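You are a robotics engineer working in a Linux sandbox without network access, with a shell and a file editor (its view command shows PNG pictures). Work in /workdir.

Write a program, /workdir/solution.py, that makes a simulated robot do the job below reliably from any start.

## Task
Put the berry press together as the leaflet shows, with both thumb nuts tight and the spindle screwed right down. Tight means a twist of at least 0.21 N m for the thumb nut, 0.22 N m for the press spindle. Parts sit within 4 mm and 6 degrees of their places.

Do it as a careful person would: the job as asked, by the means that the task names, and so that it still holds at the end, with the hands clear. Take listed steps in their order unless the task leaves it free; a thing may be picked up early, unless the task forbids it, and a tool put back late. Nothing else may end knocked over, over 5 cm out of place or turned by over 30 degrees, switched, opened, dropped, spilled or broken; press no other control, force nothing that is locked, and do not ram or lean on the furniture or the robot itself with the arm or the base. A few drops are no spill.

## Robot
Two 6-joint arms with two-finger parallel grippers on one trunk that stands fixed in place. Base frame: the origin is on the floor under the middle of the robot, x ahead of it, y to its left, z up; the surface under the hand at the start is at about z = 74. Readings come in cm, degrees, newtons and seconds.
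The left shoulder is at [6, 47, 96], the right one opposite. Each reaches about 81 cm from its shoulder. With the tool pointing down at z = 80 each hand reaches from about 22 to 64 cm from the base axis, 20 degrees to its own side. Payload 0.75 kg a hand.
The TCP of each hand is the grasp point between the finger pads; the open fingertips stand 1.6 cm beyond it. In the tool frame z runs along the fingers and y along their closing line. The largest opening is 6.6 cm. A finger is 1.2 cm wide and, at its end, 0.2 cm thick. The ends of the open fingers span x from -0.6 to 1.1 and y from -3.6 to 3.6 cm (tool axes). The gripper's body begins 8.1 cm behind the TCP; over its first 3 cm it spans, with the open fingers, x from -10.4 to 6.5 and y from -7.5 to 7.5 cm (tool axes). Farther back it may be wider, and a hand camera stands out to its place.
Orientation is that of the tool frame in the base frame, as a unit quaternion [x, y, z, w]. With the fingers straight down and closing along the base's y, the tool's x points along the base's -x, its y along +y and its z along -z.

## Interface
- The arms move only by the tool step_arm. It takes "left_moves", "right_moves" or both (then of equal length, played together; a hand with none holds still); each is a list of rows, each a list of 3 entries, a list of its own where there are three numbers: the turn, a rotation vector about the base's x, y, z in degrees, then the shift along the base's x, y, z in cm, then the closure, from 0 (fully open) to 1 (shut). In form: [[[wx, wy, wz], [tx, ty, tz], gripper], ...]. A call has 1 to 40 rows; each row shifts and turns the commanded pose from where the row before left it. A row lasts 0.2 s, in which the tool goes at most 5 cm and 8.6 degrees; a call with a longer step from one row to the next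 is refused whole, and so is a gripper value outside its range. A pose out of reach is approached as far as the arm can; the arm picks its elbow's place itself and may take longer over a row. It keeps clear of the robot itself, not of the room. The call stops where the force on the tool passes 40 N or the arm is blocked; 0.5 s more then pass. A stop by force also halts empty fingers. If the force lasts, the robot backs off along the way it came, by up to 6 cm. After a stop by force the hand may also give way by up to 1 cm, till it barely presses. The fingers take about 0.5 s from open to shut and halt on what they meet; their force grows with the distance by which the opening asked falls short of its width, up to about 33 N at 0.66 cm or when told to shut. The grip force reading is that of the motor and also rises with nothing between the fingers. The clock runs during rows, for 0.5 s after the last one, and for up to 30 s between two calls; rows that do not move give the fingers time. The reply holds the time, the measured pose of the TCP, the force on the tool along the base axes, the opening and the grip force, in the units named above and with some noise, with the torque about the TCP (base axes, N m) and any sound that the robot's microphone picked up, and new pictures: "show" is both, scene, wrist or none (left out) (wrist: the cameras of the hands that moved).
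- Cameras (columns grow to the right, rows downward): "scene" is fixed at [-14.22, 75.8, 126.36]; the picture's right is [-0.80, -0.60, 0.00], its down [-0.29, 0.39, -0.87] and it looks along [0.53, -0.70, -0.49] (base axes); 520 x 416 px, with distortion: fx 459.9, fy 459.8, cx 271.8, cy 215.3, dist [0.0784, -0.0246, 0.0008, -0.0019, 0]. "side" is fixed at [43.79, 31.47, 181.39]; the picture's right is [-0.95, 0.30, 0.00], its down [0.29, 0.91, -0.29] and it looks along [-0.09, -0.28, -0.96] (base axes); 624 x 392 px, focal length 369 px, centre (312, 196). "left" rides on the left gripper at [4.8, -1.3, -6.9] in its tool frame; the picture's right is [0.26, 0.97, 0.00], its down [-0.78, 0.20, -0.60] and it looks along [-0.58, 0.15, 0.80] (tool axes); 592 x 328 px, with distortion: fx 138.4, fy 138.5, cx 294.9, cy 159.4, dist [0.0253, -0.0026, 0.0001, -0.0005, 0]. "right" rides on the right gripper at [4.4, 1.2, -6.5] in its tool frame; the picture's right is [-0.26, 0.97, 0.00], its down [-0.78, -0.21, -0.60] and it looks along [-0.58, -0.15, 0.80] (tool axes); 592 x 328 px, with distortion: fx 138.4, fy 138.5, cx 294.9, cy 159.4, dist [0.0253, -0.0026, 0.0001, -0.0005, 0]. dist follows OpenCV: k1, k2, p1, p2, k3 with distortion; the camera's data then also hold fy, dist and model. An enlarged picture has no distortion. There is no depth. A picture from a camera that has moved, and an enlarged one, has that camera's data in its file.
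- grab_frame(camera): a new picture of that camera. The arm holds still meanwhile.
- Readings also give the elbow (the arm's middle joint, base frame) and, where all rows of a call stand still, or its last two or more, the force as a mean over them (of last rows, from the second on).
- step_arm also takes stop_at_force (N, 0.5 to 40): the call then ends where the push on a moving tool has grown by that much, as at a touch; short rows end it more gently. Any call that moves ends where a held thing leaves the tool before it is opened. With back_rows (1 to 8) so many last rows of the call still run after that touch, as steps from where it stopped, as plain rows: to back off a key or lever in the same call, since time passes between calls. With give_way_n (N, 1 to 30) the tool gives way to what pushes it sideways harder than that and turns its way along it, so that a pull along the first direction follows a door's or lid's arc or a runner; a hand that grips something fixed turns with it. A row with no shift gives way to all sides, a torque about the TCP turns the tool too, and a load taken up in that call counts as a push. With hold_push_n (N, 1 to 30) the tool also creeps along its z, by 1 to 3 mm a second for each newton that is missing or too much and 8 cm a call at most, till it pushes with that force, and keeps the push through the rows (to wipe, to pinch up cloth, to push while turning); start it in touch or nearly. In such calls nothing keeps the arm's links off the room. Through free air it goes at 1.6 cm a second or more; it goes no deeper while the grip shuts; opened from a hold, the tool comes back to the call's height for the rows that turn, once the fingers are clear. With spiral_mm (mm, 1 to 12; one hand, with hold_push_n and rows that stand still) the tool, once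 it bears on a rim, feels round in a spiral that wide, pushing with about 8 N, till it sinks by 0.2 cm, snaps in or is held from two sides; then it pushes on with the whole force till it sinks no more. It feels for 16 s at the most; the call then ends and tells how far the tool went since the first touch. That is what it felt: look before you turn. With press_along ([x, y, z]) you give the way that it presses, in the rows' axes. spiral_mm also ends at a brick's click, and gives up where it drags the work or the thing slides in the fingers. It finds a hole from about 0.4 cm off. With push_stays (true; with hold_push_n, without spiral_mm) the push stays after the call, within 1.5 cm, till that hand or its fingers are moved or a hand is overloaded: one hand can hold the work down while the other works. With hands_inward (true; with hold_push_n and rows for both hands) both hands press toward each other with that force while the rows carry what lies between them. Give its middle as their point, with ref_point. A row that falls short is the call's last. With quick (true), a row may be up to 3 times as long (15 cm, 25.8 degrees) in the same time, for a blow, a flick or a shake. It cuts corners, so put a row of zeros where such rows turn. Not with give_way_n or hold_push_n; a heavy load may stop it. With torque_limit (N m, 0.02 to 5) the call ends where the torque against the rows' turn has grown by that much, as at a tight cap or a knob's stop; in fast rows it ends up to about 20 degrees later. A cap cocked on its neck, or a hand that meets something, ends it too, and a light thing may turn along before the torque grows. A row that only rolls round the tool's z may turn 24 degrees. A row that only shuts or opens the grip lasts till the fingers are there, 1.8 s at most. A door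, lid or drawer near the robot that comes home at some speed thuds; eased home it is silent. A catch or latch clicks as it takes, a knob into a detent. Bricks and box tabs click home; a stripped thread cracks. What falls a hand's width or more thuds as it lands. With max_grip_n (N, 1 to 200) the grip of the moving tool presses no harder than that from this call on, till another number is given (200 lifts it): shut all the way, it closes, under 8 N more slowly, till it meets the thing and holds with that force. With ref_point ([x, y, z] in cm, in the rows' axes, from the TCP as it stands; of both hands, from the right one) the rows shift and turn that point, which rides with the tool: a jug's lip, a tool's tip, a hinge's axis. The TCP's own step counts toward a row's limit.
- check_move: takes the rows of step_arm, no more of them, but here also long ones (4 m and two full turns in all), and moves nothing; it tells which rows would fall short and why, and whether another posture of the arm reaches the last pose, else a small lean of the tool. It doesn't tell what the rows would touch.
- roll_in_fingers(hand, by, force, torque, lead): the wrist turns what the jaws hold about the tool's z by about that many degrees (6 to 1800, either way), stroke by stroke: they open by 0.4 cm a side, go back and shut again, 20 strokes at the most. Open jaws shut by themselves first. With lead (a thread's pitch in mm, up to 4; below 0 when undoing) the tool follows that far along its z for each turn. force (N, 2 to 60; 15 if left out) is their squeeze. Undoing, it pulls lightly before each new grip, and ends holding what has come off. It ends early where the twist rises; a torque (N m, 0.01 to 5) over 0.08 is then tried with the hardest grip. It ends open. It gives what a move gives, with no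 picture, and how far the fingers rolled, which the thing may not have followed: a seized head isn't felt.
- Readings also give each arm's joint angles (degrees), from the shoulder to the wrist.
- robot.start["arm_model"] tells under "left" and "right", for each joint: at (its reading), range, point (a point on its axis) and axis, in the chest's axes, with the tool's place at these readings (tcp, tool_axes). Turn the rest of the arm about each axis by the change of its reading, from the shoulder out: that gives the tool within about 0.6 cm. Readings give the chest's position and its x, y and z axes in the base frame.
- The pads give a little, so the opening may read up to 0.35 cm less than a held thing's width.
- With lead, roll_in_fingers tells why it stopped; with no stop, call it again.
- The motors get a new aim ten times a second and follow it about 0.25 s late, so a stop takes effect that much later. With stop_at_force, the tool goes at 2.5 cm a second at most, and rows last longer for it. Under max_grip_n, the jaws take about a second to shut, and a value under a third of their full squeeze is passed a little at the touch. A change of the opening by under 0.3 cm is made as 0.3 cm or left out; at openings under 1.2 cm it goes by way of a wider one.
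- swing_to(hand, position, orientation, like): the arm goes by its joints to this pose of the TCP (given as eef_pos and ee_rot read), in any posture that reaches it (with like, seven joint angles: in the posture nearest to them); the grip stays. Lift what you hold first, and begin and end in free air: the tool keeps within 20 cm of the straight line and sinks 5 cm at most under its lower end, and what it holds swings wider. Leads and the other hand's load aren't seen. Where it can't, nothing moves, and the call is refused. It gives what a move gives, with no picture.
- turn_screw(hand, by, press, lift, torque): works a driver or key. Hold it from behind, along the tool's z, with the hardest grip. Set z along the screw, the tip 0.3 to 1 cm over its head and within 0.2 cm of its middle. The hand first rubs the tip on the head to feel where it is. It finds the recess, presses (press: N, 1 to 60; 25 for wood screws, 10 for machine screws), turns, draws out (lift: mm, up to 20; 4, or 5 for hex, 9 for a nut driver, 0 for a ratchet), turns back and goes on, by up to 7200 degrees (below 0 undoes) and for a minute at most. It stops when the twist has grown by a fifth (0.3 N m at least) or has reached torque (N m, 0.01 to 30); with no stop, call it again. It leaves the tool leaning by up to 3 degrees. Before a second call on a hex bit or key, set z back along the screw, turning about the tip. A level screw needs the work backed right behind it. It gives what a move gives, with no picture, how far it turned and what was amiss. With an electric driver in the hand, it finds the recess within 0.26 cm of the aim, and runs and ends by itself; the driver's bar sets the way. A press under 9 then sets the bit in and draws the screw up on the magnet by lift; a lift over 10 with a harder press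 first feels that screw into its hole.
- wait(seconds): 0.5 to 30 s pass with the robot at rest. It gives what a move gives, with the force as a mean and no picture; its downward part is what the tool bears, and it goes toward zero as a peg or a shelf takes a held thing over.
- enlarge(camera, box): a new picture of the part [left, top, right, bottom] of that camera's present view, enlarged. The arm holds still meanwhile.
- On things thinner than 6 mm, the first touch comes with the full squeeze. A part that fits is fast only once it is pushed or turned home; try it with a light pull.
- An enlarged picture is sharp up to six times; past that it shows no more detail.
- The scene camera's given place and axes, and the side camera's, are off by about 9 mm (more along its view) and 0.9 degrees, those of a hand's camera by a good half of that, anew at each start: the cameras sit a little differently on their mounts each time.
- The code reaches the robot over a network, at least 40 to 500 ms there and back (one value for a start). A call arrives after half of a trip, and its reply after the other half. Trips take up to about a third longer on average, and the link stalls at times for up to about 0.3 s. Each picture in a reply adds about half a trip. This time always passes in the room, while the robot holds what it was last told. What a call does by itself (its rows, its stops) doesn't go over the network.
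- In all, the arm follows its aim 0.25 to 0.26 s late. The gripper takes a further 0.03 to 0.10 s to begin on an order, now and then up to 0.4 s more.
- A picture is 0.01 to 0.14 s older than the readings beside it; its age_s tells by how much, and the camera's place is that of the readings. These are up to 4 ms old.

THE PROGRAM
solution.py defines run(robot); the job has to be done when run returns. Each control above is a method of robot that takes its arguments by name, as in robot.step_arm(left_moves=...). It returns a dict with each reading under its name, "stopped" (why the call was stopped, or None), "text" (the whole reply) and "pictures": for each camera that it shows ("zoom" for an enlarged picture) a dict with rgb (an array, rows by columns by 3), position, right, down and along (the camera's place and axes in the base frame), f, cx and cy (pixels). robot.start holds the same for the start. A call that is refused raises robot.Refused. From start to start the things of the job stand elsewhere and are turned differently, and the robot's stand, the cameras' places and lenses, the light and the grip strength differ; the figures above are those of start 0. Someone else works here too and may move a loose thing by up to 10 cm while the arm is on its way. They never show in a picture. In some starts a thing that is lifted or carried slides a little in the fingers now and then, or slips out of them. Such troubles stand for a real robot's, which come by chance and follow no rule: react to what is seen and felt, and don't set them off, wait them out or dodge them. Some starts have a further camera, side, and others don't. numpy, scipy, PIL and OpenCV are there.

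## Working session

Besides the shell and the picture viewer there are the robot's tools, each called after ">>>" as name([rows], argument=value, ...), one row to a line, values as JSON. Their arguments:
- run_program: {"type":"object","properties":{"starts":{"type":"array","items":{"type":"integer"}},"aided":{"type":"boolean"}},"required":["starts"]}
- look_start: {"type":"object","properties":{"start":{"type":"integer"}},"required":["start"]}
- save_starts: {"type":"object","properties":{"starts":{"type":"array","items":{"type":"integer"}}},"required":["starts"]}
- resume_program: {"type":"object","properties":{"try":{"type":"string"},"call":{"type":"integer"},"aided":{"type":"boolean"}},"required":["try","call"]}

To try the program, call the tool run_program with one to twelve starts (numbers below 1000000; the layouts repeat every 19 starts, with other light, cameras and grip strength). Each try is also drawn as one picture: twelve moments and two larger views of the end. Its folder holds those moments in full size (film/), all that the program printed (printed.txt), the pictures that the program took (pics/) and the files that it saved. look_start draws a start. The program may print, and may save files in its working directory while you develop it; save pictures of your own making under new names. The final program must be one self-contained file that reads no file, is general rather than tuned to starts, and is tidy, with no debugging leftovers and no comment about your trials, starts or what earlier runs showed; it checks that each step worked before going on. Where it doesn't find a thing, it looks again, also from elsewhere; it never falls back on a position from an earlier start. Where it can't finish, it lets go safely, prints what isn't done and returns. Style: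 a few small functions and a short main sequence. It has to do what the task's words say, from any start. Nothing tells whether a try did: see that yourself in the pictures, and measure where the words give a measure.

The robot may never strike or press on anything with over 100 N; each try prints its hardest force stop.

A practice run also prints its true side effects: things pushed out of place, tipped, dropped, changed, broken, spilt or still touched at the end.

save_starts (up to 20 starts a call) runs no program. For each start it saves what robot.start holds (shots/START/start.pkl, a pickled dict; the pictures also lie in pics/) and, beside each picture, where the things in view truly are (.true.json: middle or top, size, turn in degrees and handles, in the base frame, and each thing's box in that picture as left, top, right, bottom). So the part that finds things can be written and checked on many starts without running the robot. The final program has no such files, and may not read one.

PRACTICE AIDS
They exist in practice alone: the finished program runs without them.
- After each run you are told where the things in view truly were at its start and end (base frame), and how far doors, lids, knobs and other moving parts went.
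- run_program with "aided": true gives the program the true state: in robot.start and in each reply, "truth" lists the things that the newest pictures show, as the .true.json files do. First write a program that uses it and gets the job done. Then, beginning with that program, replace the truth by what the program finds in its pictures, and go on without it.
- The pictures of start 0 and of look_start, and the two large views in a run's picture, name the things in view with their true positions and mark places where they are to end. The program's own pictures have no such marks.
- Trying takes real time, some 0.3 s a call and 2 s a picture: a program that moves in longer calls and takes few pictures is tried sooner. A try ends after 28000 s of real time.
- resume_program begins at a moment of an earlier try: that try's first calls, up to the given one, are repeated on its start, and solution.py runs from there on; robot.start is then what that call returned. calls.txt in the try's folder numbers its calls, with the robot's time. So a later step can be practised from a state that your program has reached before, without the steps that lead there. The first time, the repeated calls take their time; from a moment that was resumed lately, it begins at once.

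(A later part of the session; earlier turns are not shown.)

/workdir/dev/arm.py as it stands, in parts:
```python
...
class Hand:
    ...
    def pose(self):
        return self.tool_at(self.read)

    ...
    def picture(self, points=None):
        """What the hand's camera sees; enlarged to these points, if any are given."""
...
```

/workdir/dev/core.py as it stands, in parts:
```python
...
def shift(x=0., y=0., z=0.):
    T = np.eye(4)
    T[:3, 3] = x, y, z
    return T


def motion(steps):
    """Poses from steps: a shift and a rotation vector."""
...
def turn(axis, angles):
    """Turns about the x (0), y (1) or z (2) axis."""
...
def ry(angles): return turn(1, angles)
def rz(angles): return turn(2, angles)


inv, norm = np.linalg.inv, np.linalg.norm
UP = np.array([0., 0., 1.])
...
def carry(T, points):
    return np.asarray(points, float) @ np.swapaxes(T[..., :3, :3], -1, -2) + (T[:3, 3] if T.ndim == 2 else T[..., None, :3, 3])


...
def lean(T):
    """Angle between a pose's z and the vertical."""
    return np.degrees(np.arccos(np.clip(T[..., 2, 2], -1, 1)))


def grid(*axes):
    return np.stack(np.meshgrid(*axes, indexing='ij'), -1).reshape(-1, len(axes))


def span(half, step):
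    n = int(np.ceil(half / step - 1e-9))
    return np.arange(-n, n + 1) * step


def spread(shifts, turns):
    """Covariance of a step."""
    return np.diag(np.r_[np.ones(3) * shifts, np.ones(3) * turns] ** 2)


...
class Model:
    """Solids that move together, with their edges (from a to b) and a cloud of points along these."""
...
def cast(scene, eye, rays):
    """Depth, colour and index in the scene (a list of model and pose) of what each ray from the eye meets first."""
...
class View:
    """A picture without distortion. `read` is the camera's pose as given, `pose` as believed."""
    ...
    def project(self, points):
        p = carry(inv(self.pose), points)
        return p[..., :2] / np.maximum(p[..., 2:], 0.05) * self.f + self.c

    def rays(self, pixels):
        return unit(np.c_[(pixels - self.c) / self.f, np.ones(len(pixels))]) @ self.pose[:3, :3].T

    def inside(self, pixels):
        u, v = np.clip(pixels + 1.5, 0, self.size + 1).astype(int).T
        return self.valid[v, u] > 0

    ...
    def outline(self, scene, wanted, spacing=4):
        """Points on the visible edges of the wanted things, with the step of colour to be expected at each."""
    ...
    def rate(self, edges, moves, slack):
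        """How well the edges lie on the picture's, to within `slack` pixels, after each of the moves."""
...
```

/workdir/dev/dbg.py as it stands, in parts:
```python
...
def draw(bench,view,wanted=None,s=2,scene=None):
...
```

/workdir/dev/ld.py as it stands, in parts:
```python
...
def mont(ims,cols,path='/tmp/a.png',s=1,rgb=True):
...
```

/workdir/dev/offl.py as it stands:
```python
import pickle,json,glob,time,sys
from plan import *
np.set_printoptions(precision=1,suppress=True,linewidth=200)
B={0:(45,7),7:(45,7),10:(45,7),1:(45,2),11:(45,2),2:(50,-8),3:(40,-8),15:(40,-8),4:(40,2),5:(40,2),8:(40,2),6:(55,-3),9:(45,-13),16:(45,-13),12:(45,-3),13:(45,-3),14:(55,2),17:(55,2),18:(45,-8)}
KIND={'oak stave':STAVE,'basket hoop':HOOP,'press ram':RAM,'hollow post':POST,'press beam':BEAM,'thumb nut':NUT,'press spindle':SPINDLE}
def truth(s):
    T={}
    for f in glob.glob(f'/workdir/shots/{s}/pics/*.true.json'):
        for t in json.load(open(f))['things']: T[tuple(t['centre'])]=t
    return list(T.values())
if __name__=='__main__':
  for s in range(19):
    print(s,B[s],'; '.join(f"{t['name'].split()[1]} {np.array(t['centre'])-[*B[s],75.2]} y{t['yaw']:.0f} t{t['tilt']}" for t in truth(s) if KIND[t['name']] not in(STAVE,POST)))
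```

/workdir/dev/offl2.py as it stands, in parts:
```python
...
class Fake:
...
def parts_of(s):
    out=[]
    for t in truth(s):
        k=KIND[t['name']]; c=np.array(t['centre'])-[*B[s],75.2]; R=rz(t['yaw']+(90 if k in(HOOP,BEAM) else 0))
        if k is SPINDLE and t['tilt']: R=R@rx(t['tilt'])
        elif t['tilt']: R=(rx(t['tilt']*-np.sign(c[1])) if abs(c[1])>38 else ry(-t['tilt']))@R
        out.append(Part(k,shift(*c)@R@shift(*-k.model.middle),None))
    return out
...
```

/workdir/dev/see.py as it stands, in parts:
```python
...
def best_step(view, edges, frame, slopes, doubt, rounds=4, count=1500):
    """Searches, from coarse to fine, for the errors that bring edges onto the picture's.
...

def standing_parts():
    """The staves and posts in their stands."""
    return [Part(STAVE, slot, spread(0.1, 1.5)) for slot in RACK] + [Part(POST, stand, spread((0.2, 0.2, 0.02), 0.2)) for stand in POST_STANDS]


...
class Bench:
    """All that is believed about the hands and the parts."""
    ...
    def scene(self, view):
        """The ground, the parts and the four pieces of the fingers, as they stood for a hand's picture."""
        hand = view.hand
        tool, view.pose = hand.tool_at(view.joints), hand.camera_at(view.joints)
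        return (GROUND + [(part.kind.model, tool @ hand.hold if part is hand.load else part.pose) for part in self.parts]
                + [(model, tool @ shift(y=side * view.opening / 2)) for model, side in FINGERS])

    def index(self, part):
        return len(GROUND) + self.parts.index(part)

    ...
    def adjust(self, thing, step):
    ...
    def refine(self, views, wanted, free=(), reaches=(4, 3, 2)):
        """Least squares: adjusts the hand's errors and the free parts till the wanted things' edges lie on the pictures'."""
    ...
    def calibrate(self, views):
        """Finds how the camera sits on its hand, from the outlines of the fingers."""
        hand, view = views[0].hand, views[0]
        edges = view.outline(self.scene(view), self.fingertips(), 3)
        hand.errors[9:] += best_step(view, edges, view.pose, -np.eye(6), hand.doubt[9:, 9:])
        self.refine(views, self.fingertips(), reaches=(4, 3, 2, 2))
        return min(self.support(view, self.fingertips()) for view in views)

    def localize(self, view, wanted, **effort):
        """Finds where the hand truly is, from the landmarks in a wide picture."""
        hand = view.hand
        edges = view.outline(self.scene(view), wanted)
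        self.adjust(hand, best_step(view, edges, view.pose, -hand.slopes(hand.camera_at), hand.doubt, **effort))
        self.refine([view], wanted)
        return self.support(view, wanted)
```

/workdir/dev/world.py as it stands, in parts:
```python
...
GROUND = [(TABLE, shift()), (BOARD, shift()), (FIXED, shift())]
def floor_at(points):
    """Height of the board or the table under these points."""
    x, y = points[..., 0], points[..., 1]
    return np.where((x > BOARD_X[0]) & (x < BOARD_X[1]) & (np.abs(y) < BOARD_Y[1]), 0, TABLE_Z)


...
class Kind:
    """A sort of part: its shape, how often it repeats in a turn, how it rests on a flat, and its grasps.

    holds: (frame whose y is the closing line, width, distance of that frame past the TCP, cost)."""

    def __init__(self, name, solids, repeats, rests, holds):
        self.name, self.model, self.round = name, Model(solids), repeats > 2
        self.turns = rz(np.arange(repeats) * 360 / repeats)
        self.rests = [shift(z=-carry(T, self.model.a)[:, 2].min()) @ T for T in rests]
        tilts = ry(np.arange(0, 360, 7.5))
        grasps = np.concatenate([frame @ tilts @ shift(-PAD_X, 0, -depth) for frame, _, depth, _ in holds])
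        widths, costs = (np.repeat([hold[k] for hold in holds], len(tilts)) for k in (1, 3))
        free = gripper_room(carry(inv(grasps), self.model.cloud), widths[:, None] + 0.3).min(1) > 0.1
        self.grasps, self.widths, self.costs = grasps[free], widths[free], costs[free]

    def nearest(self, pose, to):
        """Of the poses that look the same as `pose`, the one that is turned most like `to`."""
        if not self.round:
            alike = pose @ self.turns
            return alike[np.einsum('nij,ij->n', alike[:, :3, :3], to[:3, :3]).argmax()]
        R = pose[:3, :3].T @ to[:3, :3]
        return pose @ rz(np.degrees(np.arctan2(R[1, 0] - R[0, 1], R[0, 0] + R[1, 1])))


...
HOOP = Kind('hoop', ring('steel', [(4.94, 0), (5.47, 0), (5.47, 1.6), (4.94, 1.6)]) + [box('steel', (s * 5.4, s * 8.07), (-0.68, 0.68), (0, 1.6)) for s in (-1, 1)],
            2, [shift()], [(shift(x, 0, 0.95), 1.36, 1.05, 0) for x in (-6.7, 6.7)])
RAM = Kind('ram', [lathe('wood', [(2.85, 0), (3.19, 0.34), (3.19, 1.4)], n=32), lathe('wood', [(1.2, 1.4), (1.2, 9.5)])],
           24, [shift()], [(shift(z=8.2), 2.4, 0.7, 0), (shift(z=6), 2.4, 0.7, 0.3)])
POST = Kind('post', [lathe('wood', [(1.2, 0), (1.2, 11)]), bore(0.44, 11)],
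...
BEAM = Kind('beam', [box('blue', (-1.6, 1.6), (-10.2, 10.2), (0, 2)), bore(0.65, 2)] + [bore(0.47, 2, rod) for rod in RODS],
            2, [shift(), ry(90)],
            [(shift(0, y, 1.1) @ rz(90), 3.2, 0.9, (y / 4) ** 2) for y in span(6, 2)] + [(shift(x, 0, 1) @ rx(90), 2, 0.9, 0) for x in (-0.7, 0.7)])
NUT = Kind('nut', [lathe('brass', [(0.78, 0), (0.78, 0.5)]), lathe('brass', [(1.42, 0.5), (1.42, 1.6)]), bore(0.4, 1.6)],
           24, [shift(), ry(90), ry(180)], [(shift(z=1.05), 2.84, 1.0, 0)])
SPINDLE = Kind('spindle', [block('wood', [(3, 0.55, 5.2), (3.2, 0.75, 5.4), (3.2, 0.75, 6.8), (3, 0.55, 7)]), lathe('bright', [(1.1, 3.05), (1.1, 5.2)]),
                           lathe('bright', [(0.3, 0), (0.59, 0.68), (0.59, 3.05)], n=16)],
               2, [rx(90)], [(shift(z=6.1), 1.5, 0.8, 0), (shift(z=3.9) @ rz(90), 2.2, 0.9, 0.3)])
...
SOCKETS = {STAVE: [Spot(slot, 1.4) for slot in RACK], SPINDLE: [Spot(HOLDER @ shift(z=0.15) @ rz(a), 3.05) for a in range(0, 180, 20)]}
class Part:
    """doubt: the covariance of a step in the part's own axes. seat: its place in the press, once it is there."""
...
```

View /tmp/a.png

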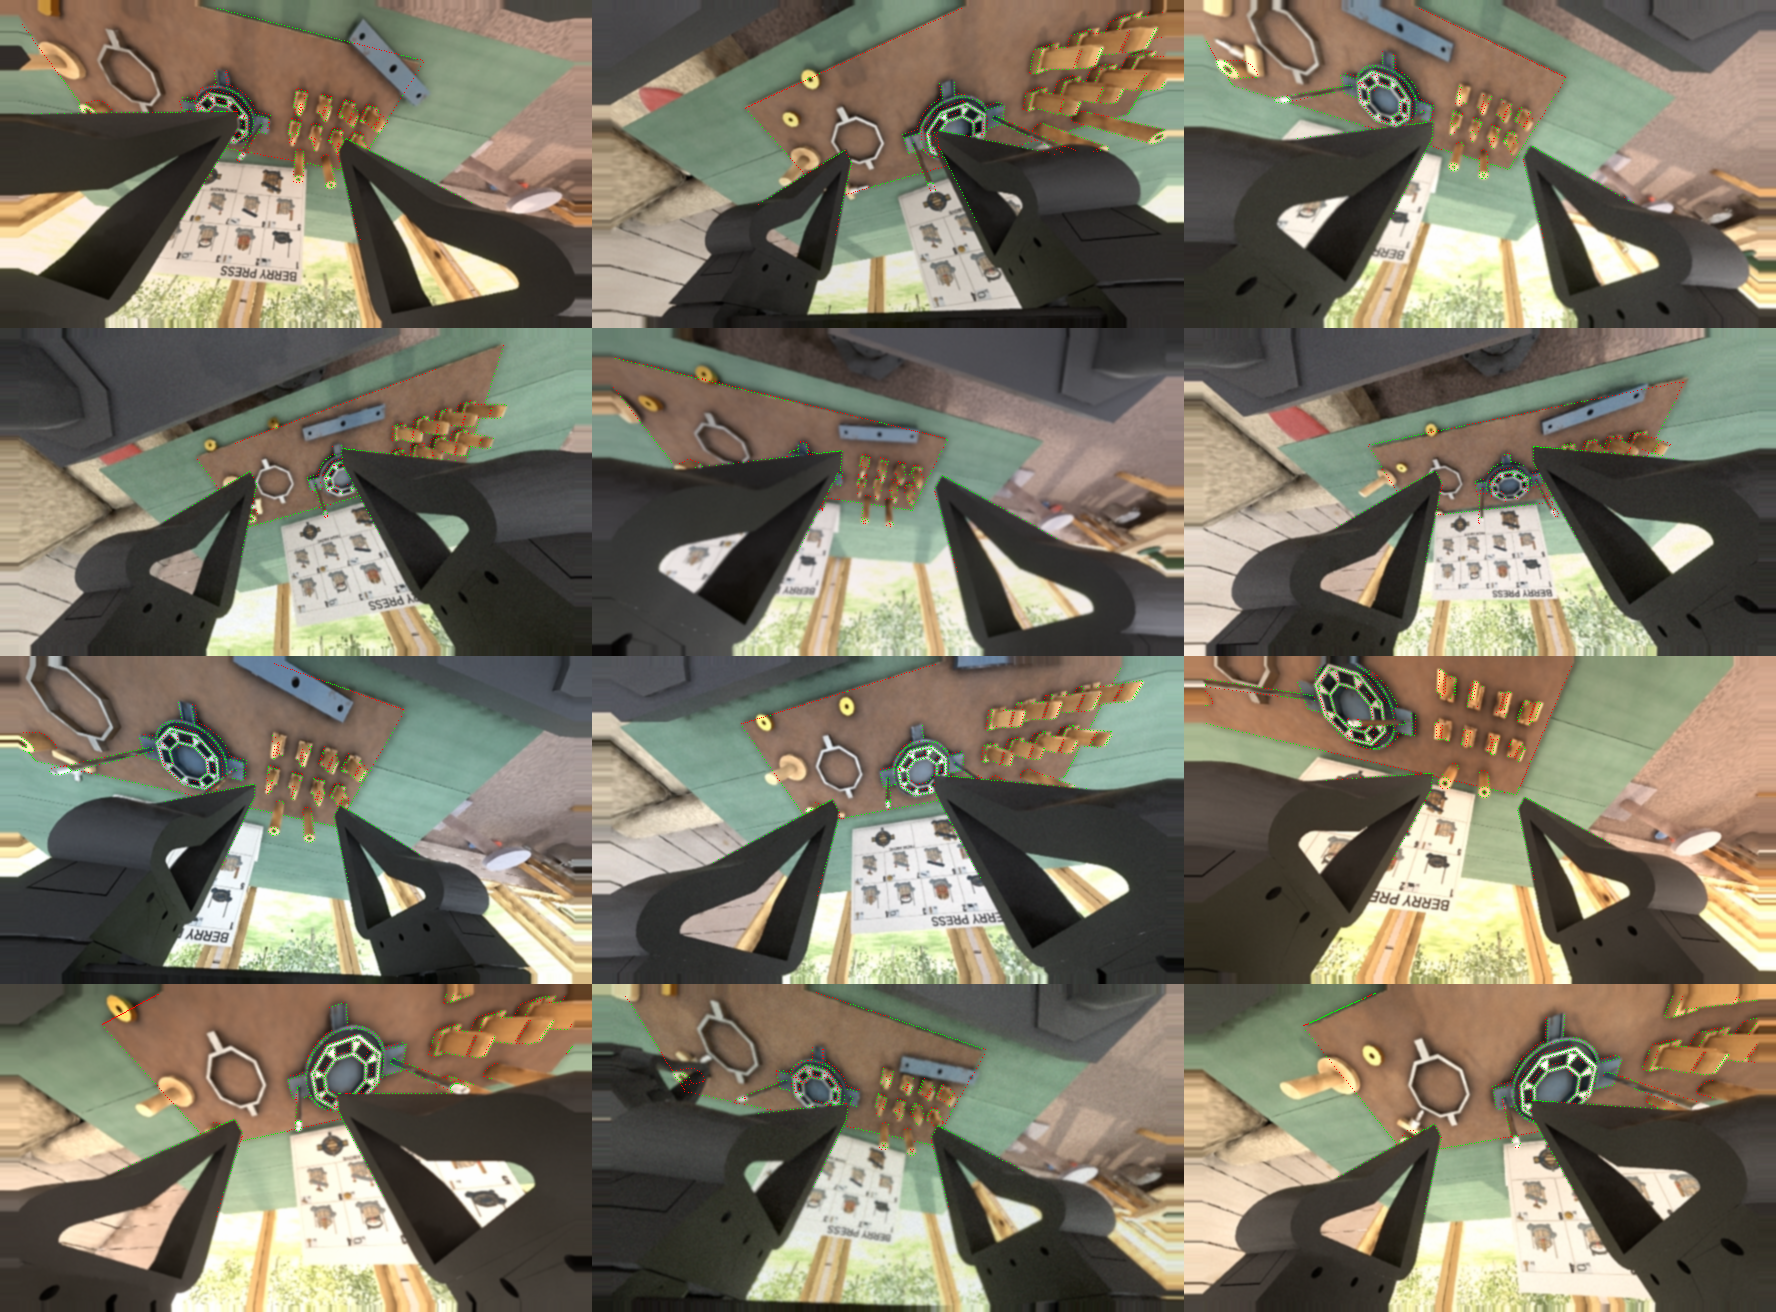

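```bash
cd /workdir/dev && cat > o5.py <<'E'
from offl2 import *; from dbg import *; from ld import mont
D={}
for s in range(19):
    R=Fake(s); b=Bench(R); b.parts+=[p for p in parts_of(s) if p.kind not in(STAVE,POST) and (lean(p.pose)<1 or p.kind is SPINDLE)]
    for h in b.hands:
        v=h.own(View(R.start['pictures'][h.side])); b.calibrate([v]); b.localize(v,list(range(1,13)),rounds=6,count=3000)
        px=grid(np.arange(v.size[1]),np.arange(v.size[0]))[:,::-1]; sc=b.scene(v); rays=v.rays(px); d,c,w=cast(sc,v.pose[:3,3],rays)
        P=v.pose[:3,3]+d[:,None]*rays; ok=(P[:,0]>-24)&(P[:,0]<12)&(abs(P[:,1])<45)&v.inside(px)&(v.rgb.reshape(-1,3).mean(1)>70)
        L=np.log(v.rgb.reshape(-1,3).clip(0,255)+5); F=np.c_[L[:,0]-L[:,1],L[:,2]-L[:,1],L[:,1]]; F=F-np.median(F[(w==1)&ok],0)
        for name,m in [('table',w==0),('board',w==1)]+[(p.kind.name,w==3+i) for i,p in enumerate(b.parts)]:
            m=cv2.erode(m.reshape(v.size[::-1]).astype(np.uint8),np.ones((3,3))).ravel()>0
            x=F[m&ok]; D.setdefault(name,[]).append(x[RNG.permutation(len(x))[:150]])
im=np.full((700,1400,3),255,np.uint8)
C=dict(table=(0,160,0),board=(90,50,20),stave=(255,120,0),post=(255,120,0),ram=(255,0,0),hoop=(0,0,0),beam=(0,0,255),nut=(200,200,0),spindle=(255,0,255))
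for k,x in D.items():
    x=np.vstack(x); print(k,len(x),np.percentile(x,[5,50,95],axis=0).T.ravel())
    for a,b_,c in x[RNG.permutation(len(x))[:1200]]:
        cv2.circle(im,(int(450+a*500),int(300-b_*300)),1,C[k],-1); cv2.circle(im,(int(950+c*350),int(300-b_*300)),1,C[k],-1)
mont([im],1)
E
export OMP_NUM_THREADS=1; python o5.py
```

```text
table 5700 [-0.44 -0.41 -0.3   0.02  0.04  0.08 -0.18  0.24  0.45]
board 5700 [-0.03  0.    0.02 -0.03  0.    0.03 -0.25  0.    0.11]
stave 30563 [-0.03  0.08  0.13 -0.33 -0.26 -0.12 -0.24  0.09  0.49]
post 8072 [-0.09  0.1   0.15 -0.33 -0.27 -0.08 -0.32 -0.01  0.55]
hoop 5140 [-0.24 -0.19 -0.07  0.04  0.15  0.19 -0.36  0.33  0.71]
ram 2407 [-0.23 -0.04  0.01 -0.19 -0.11  0.    0.04  0.43  0.7 ]
beam 3116 [-0.43 -0.37 -0.28  0.24  0.3   0.33 -0.19  0.21  0.3 ]
nut 4081 [-0.27 -0.15  0.06 -0.68 -0.34 -0.12 -0.14  0.58  0.79]
spindle 2331 [-0.24 -0.12  0.01 -0.16 -0.04  0.19 -0.21  0.45  0.75]
```

View /tmp/a.png

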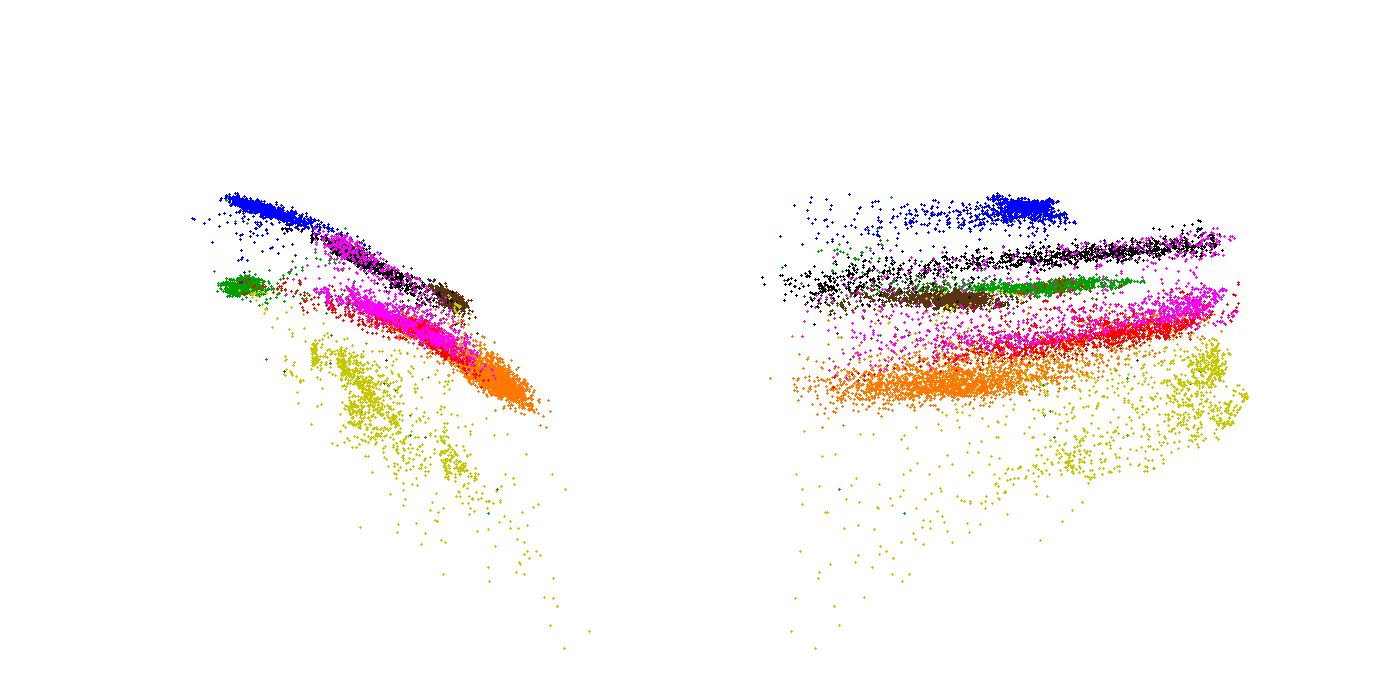

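```bash
cd /workdir/dev && python - <<'E'
s=open('world.py').read()
s=s.replace('''    holds: (frame whose y is the closing line, width, distance of that frame past the TCP, cost)."""

    def __init__(self, name, solids, repeats, rests, holds):
        self.name, self.model, self.round = name, Model(solids), repeats > 2
''','''    holds: (frame whose y is the closing line, width, distance of that frame past the TCP, cost)."""

    def __init__(self, name, tints, solids, repeats, rests, holds):
        self.name, self.tints, self.model, self.round = name, tints.split(), Model(solids), repeats > 2
        inner = np.vstack([s.centre + 0.75 * (Model([s]).cloud - s.centre) for s in solids if s.stuff != 'hole'])
        self.samples = inner[np.linspace(0, len(inner) - 1, 60).astype(int)]
''')
for n,t in (('stave','oak'),('hoop','steel'),('ram','beech'),('post','oak'),('beam','blue'),('nut','brass'),('spindle','beech steel')):
    s=s.replace(f"Kind('{n}', ",f"Kind('{n}', '{t}', ")
s=s.replace("24, [shift()], [(shift(z=8.2)","24, [shift(), ry(102)], [(shift(z=8.2)")
open('world.py','w').write(s)
s=open('see.py').read()
s=s.replace('''def standing_parts():''','''TINTS = dict(  # log (red / green), log (blue / green) and log green, each less the board's
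    floor=[(0, 0, 0), (0, 0, -0.5), (-0.41, 0.04, 0.25), (-0.41, 0.04, -0.3), (-0.14, 0.01, -0.1), (-0.28, 0.03, 0), (-0.2, 0.15, -1.2)],
    blue=[(-0.38, 0.31, 0.2), (-0.3, 0.25, -0.4)], steel=[(-0.23, 0.18, 0.6), (-0.17, 0.13, 0.1), (-0.12, 0.09, -0.3)],
    beech=[(-0.2, -0.02, 0.7), (-0.1, -0.08, 0.55), (-0.02, -0.13, 0.25), (0.03, -0.18, -0.1)],
    oak=[(0.1, -0.29, -0.1), (0.06, -0.22, 0.3), (0, -0.15, 0.5)], brass=[(-0.23, -0.2, 0.7), (-0.15, -0.38, 0.6), (0, -0.55, 0.3), (0.05, -0.6, -0.2)])
TILTS = np.array([shift()] + [turn(axis, sign * angle) for angle in (12, 25, 40, 55) for sign in (1, -1) for axis in (0, 1)])


def tints(rgb):
    red, green, blue = np.moveaxis(np.log(np.clip(rgb, 0, 255) + 5), -1, 0)
    return np.stack([red - green, blue - green, green], -1)


def dropped(kind, turns, places):
    """Poses with these turns that have the part's middle over these places and touch the floor."""
    poses = turns.copy()
    poses[:, :3, 3] = np.c_[places, np.zeros(len(places))] - turns[:, :3, :3] @ kind.model.middle
    points = carry(poses, kind.model.cloud[::1 + len(kind.model.cloud) // 80])
    poses[:, 2, 3] += (floor_at(points) - points[..., 2]).max(1)
    return poses, np.ptp(floor_at(points), axis=1) > 0


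def distinct(kind, poses, scores, count, apart):
    """Indices of the best poses that differ from each other."""
    order, chosen = np.argsort(-scores)[:3000], []
    corners = carry(poses[order], kind.model.corners)
    while len(order) and len(chosen) < count:
        chosen.append(order[0])
        far = norm(corners - corners[0], axis=2).max(1) > apart
        order, corners = order[far], corners[far]
    return np.array(chosen, int)


def guesses(kind, view, likeness):
    """Resting poses at which a part would cover the pixels that look like it; the best first."""
    def cover(poses, points=kind.samples):
        u, v = np.moveaxis(np.clip(view.project(carry(poses, points)) + 1.5, 0, view.size + 1).astype(int), -1, 0)
        return padded[v, u].mean(-1)

    padded = np.pad(likeness, 1, constant_values=0.2)
    places, poses = grid(np.arange(-27, 17, 0.6), np.arange(-52, 52, 0.6)), []
    for rest in kind.rests:
        upright = kind.round and abs(rest[2, 2]) > 0.99
        for T in rz(np.arange(0, 1 if upright else 360, 10)) @ rest:
            marks = (kind.samples[::8] - kind.model.middle) @ T[:3, :3].T + carry(rest, kind.model.middle) * UP
            u, v = np.moveaxis(np.clip(view.project(np.c_[places, floor_at(places)][:, None] + marks) + 1.5, 0, view.size + 1).astype(int), -1, 0)
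            poses.append(dropped(kind, np.tile(T, (30, 1, 1)), places[np.argsort(-padded[v, u].mean(1))[:30]])[0])
    poses = np.concatenate(poses)
    poses = poses[distinct(kind, poses, cover(poses), 12, 1.5)]
    which, tilt, x, y = grid(range(len(poses)), range(len(TILTS)), span(0.8, 0.4), span(0.8, 0.4)).T
    which, tilt = which.astype(int), tilt.astype(int)
    poses, on_edge = dropped(kind, TILTS[tilt] @ poses[which], carry(poses, [kind.model.middle])[which, 0, :2] + np.c_[x, y])
    scores = cover(poses) * np.where(tilt == 0, 1, np.where(on_edge, 0.97, 0.8))
    best = scores.reshape(-1, 25).argmax(1) + np.arange(0, len(poses), 25)
    sockets = [spot.pose for spot in SOCKETS.get(kind, [])]
    poses, scores = np.array([*poses[best], *sockets]), np.array([*scores[best], *(1.2 * cover(T) for T in sockets)])
    best = distinct(kind, poses, scores, 60, 0.3)
    return poses[best], scores[best]


def resting_doubt(kind, pose, sideways=0.4):
    """The doubt of a part that was just found: small in height and tilt where it lies flat on one level."""
    floors = floor_at(carry(pose, kind.model.cloud))
    flat = min(norm(rest[2, :3] - pose[2, :3]) for rest in kind.rests) < 0.02 and np.ptp(floors) == 0
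    axes = block_diag(pose[:3, :3], pose[:3, :3])
    return axes.T @ spread((sideways, sideways, 0.1 if flat else 0.3), (1.5, 1.5, 6) if flat else 7) @ axes


def standing_parts():''')
s=s.replace('''        edges = view.outline(self.scene(view), wanted)
        self.adjust(hand,''','''        edges = view.outline(self.scene(view), wanted)
        self.adjust(hand,''')
s+='''
    def likeness(self, view, kind):
        """How much each pixel looks like this kind of part; those that known things take up count little."""
        pixels = grid(np.arange(1, view.size[1], 3), np.arange(1, view.size[0], 3))[:, ::-1]
        which = cast(self.scene(view), view.pose[:3, 3], view.rays(pixels))[2]
        tint = tints(view.rgb)
        if (which == 1).sum() > 2500:
            view.hand.board_tint = np.median(tint[pixels[:, 1], pixels[:, 0]][which == 1], axis=0)
        tint = ((tint - view.hand.board_tint) * [1, 1, 0.15]).astype(np.float32)
        apart = {name: np.min([norm(tint - np.float32([r, b, 0.15 * g]), axis=2) for r, b, g in shades], axis=0) for name, shades in TINTS.items()}
        alike = np.min([apart[name] for name in kind.tints], axis=0)
        like = np.clip(0.5 + (apart['floor'] - alike) / 0.08, 0, 1) * np.clip(1.5 - (alike - np.min(list(apart.values()), axis=0)) / 0.06, 0, 1)
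        taken = cv2.resize(np.uint8((which > 1) | (which < 0)).reshape(len(np.unique(pixels[:, 1])), -1), tuple(view.size))
        like = np.where(cv2.dilate(taken, np.ones((3, 3))), 0.2, like).astype(np.float32)
        return cv2.GaussianBlur(like, (0, 0), view.f[0] / 150)

    def try_pose(self, views, kind, pose):
        """A part fitted from this pose on, and how well the last of the pictures bears it out."""
        part, hand = Part(kind, pose, resting_doubt(kind, pose)), views[0].hand
        saved, view = (hand.errors, hand.doubt), views[-1]
        self.parts.append(part)
        self.adjust(part, best_step(view, view.outline(self.scene(view), [self.index(part)]), pose, np.eye(6), part.doubt, 3, 400))
        hand.doubt = 0 * hand.doubt
        self.refine(views, [self.index(part)], [part], (3, 2, 2))
        hand.errors, hand.doubt = saved
        support = self.support(view, [self.index(part)])
        return support, self.parts.pop()

    def identify(self, view, kind):
        """The best fit of a part of this kind to what no known thing accounts for in the picture."""
        poses, covers = guesses(kind, view, self.likeness(view, kind))
        nudges, scores = motion(grid(*[span(0.4, 0.2)] * 3, [0], [0], [0])), []
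        for pose, cover in zip(poses, covers):
            edges = view.outline(GROUND[:2] + [(kind.model, pose)], [2], 6)
            scores.append(cover * view.rate(edges, nudges, 4).max())
        fits = [(self.try_pose([view], kind, poses[k]), covers[k]) for k in np.argsort(scores)[-6:]]
        return max(((support * min(cover + 0.2, 1), part) for (support, part), cover in fits), key=lambda fit: fit[0])
'''
open('see.py','w').write(s)
E
cat > o6.py <<'E'
from offl2 import *; from dbg import *; from ld import mont
ims=[]
for s in map(int,sys.argv[1:]):
    R=Fake(s); b=Bench(R); T=parts_of(s); line=f'{s}'
    for h,kinds in zip(b.hands,([BEAM],[HOOP,RAM,NUT,NUT,SPINDLE])):
        v=h.own(View(R.start['pictures'][h.side])); b.calibrate([v]); b.localize(v,list(range(1,13)),rounds=6,count=3000)
        for k in kinds:
            t=time.time(); q,p=b.identify(v,k); tr=min((x for x in T if x.kind is k),key=lambda x:norm(x.middle-p.middle))
            line+=f' | {k.name} q{q:.2f} d{norm(tr.middle-p.middle):.1f} t{lean(p.pose):.0f}/{lean(tr.pose):.0f}'
            if q>.3: b.parts.append(p)
    print(line,f'{time.time()-t:.1f}s',flush=True); ims.append(draw(b,v,range(13,len(b.parts)+3),s=1))
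mont(ims[:12],3)
E
export OMP_NUM_THREADS=1; python o6.py $(seq 0 18)
```

```text
0 | beam q0.59 d1.7 t13/0 | hoop q0.79 d0.1 t0/0 | ram q0.75 d0.2 t0/0 | nut q0.90 d0.4 t159/0 | nut q0.75 d0.0 t1/0 | spindle q0.17 d34.9 t112/90 0.5sTraceback (most recent call last):
  File "/workdir/dev/o6.py", line 8, in <module>
    t=time.time(); q,p=b.identify(v,k); tr=min((x for x in T if x.kind is k),key=lambda x:norm(x.middle-p.middle))
                       ~~~~~~~~~~^^^^^
  File "/workdir/dev/see.py", line 249, in identify
    poses, covers = guesses(kind, view, self.likeness(view, kind))
                                        ~~~~~~~~~~~~~^^^^^^^^^^^^
  File "/workdir/dev/see.py", line 227, in likeness
    tint = ((tint - view.hand.board_tint) * [1, 1, 0.15]).astype(np.float32)
                    ^^^^^^^^^^^^^^^^^^^^
AttributeError: 'Hand' object has no attribute 'board_tint'
```

```bash
cd /workdir/dev && sed -i 's/if (which == 1).sum() > 2500:/if view.f[0] == view.hand.lens.f[0] and (which == 1).sum() > 100:/' see.py && export OMP_NUM_THREADS=1; python o6.py $(seq 0 18)
```

```text
0 | beam q0.59 d1.7 t13/0 | hoop q0.79 d0.1 t0/0 | ram q0.75 d0.2 t0/0 | nut q0.90 d0.4 t159/0 | nut q0.75 d0.0 t1/0 | spindle q0.17 d34.9 t112/90 0.6s
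1 | beam q0.97 d0.8 t90/0 | hoop q0.69 d0.1 t1/0 | ram q0.39 d8.5 t118/0 | nut q0.76 d0.2 t157/22 | nut q0.68 d0.4 t103/53 | spindle q0.37 d23.6 t91/90 0.5s
2 | beam q0.95 d0.3 t9/0 | hoop q0.43 d21.5 t43/0 | ram q0.78 d1.1 t23/23 | nut q0.73 d0.8 t148/24 | nut q0.79 d0.9 t90/0 | spindle q0.36 d35.1 t91/90 0.5s
3 | beam q0.53 d1.2 t79/0 | hoop q0.71 d0.1 t1/0 | ram q0.75 d0.2 t0/0 | nut q0.94 d0.4 t160/0 | nut q0.98 d0.0 t0/0 | spindle q0.13 d44.7 t119/90 0.6s
4 | beam q0.20 d26.0 t50/0 | hoop q0.83 d0.1 t1/0 | ram q0.77 d0.1 t0/0 | nut q0.90 d0.5 t3/0 | nut q0.28 d0.5 t96/0 | spindle q0.23 d28.4 t110/0 0.6s
5 | beam q0.08 d12.9 t41/0 | hoop q0.89 d0.2 t0/0 | ram q0.84 d0.3 t0/0 | nut q0.89 d0.2 t1/0 | nut q0.36 d0.2 t1/0 | spindle q0.26 d31.6 t91/90 0.6s
6 | beam q0.58 d2.2 t13/0 | hoop q0.34 d41.4 t36/9 | ram q0.96 d0.4 t1/0 | nut q0.91 d0.4 t6/25 | nut q0.41 d0.8 t39/25 | spindle q0.12 d33.6 t89/0 0.5s
7 | beam q0.61 d0.3 t161/18 | hoop q0.76 d0.1 t1/0 | ram q0.84 d0.1 t24/24 | nut q0.96 d0.0 t0/0 | nut q0.82 d0.0 t0/0 | spindle q0.36 d17.5 t91/90 0.6s
8 | beam q0.94 d0.2 t9/0 | hoop q0.74 d0.1 t0/0 | ram q0.76 d0.3 t22/23 | nut q0.68 d0.7 t90/0 | nut q0.52 d0.3 t51/50 | spindle q0.26 d24.1 t90/0 0.5s
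9 | beam q0.49 d1.3 t81/0 | hoop q0.75 d0.2 t1/0 | ram q0.18 d34.3 t147/0 | nut q0.60 d0.1 t108/56 | nut q0.75 d0.2 t1/0 | spindle q0.41 d18.9 t80/90 0.5s
10 | beam q0.24 d37.8 t8/0 | hoop q0.72 d0.4 t0/0 | ram q0.92 d0.8 t14/14 | nut q0.93 d0.3 t1/0 | nut q0.74 d0.6 t2/0 | spindle q0.19 d34.3 t76/90 0.6s
11 | beam q0.87 d1.1 t56/32 | hoop q0.66 d0.1 t0/0 | ram q0.75 d0.3 t15/15 | nut q0.78 d0.1 t3/0 | nut q0.81 d0.3 t179/0 | spindle q0.37 d29.1 t89/0 0.5s
12 | beam q0.87 d1.2 t89/0 | hoop q0.74 d0.1 t0/0 | ram q0.88 d0.2 t1/0 | nut q0.74 d0.2 t27/24 | nut q0.78 d0.2 t0/0 | spindle q0.29 d41.6 t89/0 0.5s
13 | beam q0.84 d0.0 t3/0 | hoop q0.75 d0.4 t1/0 | ram q0.78 d0.6 t0/0 | nut q0.81 d0.6 t3/0 | nut q0.74 d0.6 t0/0 | spindle q0.26 d38.5 t95/90 0.6s
14 | beam q0.71 d0.3 t2/0 | hoop q0.75 d0.5 t0/0 | ram q0.77 d1.5 t80/0 | nut q0.74 d0.8 t3/0 | nut q0.79 d0.4 t26/23 | spindle q0.10 d49.8 t86/112 0.6s
15 | beam q0.14 d18.6 t92/0 | hoop q0.64 d0.1 t0/0 | ram q0.82 d0.2 t1/0 | nut q0.98 d0.1 t174/0 | nut q0.84 d0.0 t1/0 | spindle q0.09 d41.1 t90/90 0.6s
16 | beam q0.90 d0.7 t13/0 | hoop q0.81 d0.3 t1/0 | ram q0.78 d0.4 t0/0 | nut q0.98 d0.3 t0/0 | nut q0.91 d0.3 t178/0 | spindle q0.30 d22.3 t89/99 0.5s
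17 | beam q0.06 d2.3 t91/90 | hoop q0.70 d0.2 t1/0 | ram q0.80 d0.4 t21/21 | nut q0.78 d0.3 t54/52 | nut q0.77 d0.3 t0/0 | spindle q0.31 d16.4 t91/0 0.6s
18 | beam q0.33 d4.9 t85/90 | hoop q0.84 d0.3 t1/0 | ram q0.85 d0.4 t0/0 | nut q0.69 d0.4 t180/0 | nut q0.62 d0.4 t35/25 | spindle q0.22 d32.4 t112/90 0.6s
```

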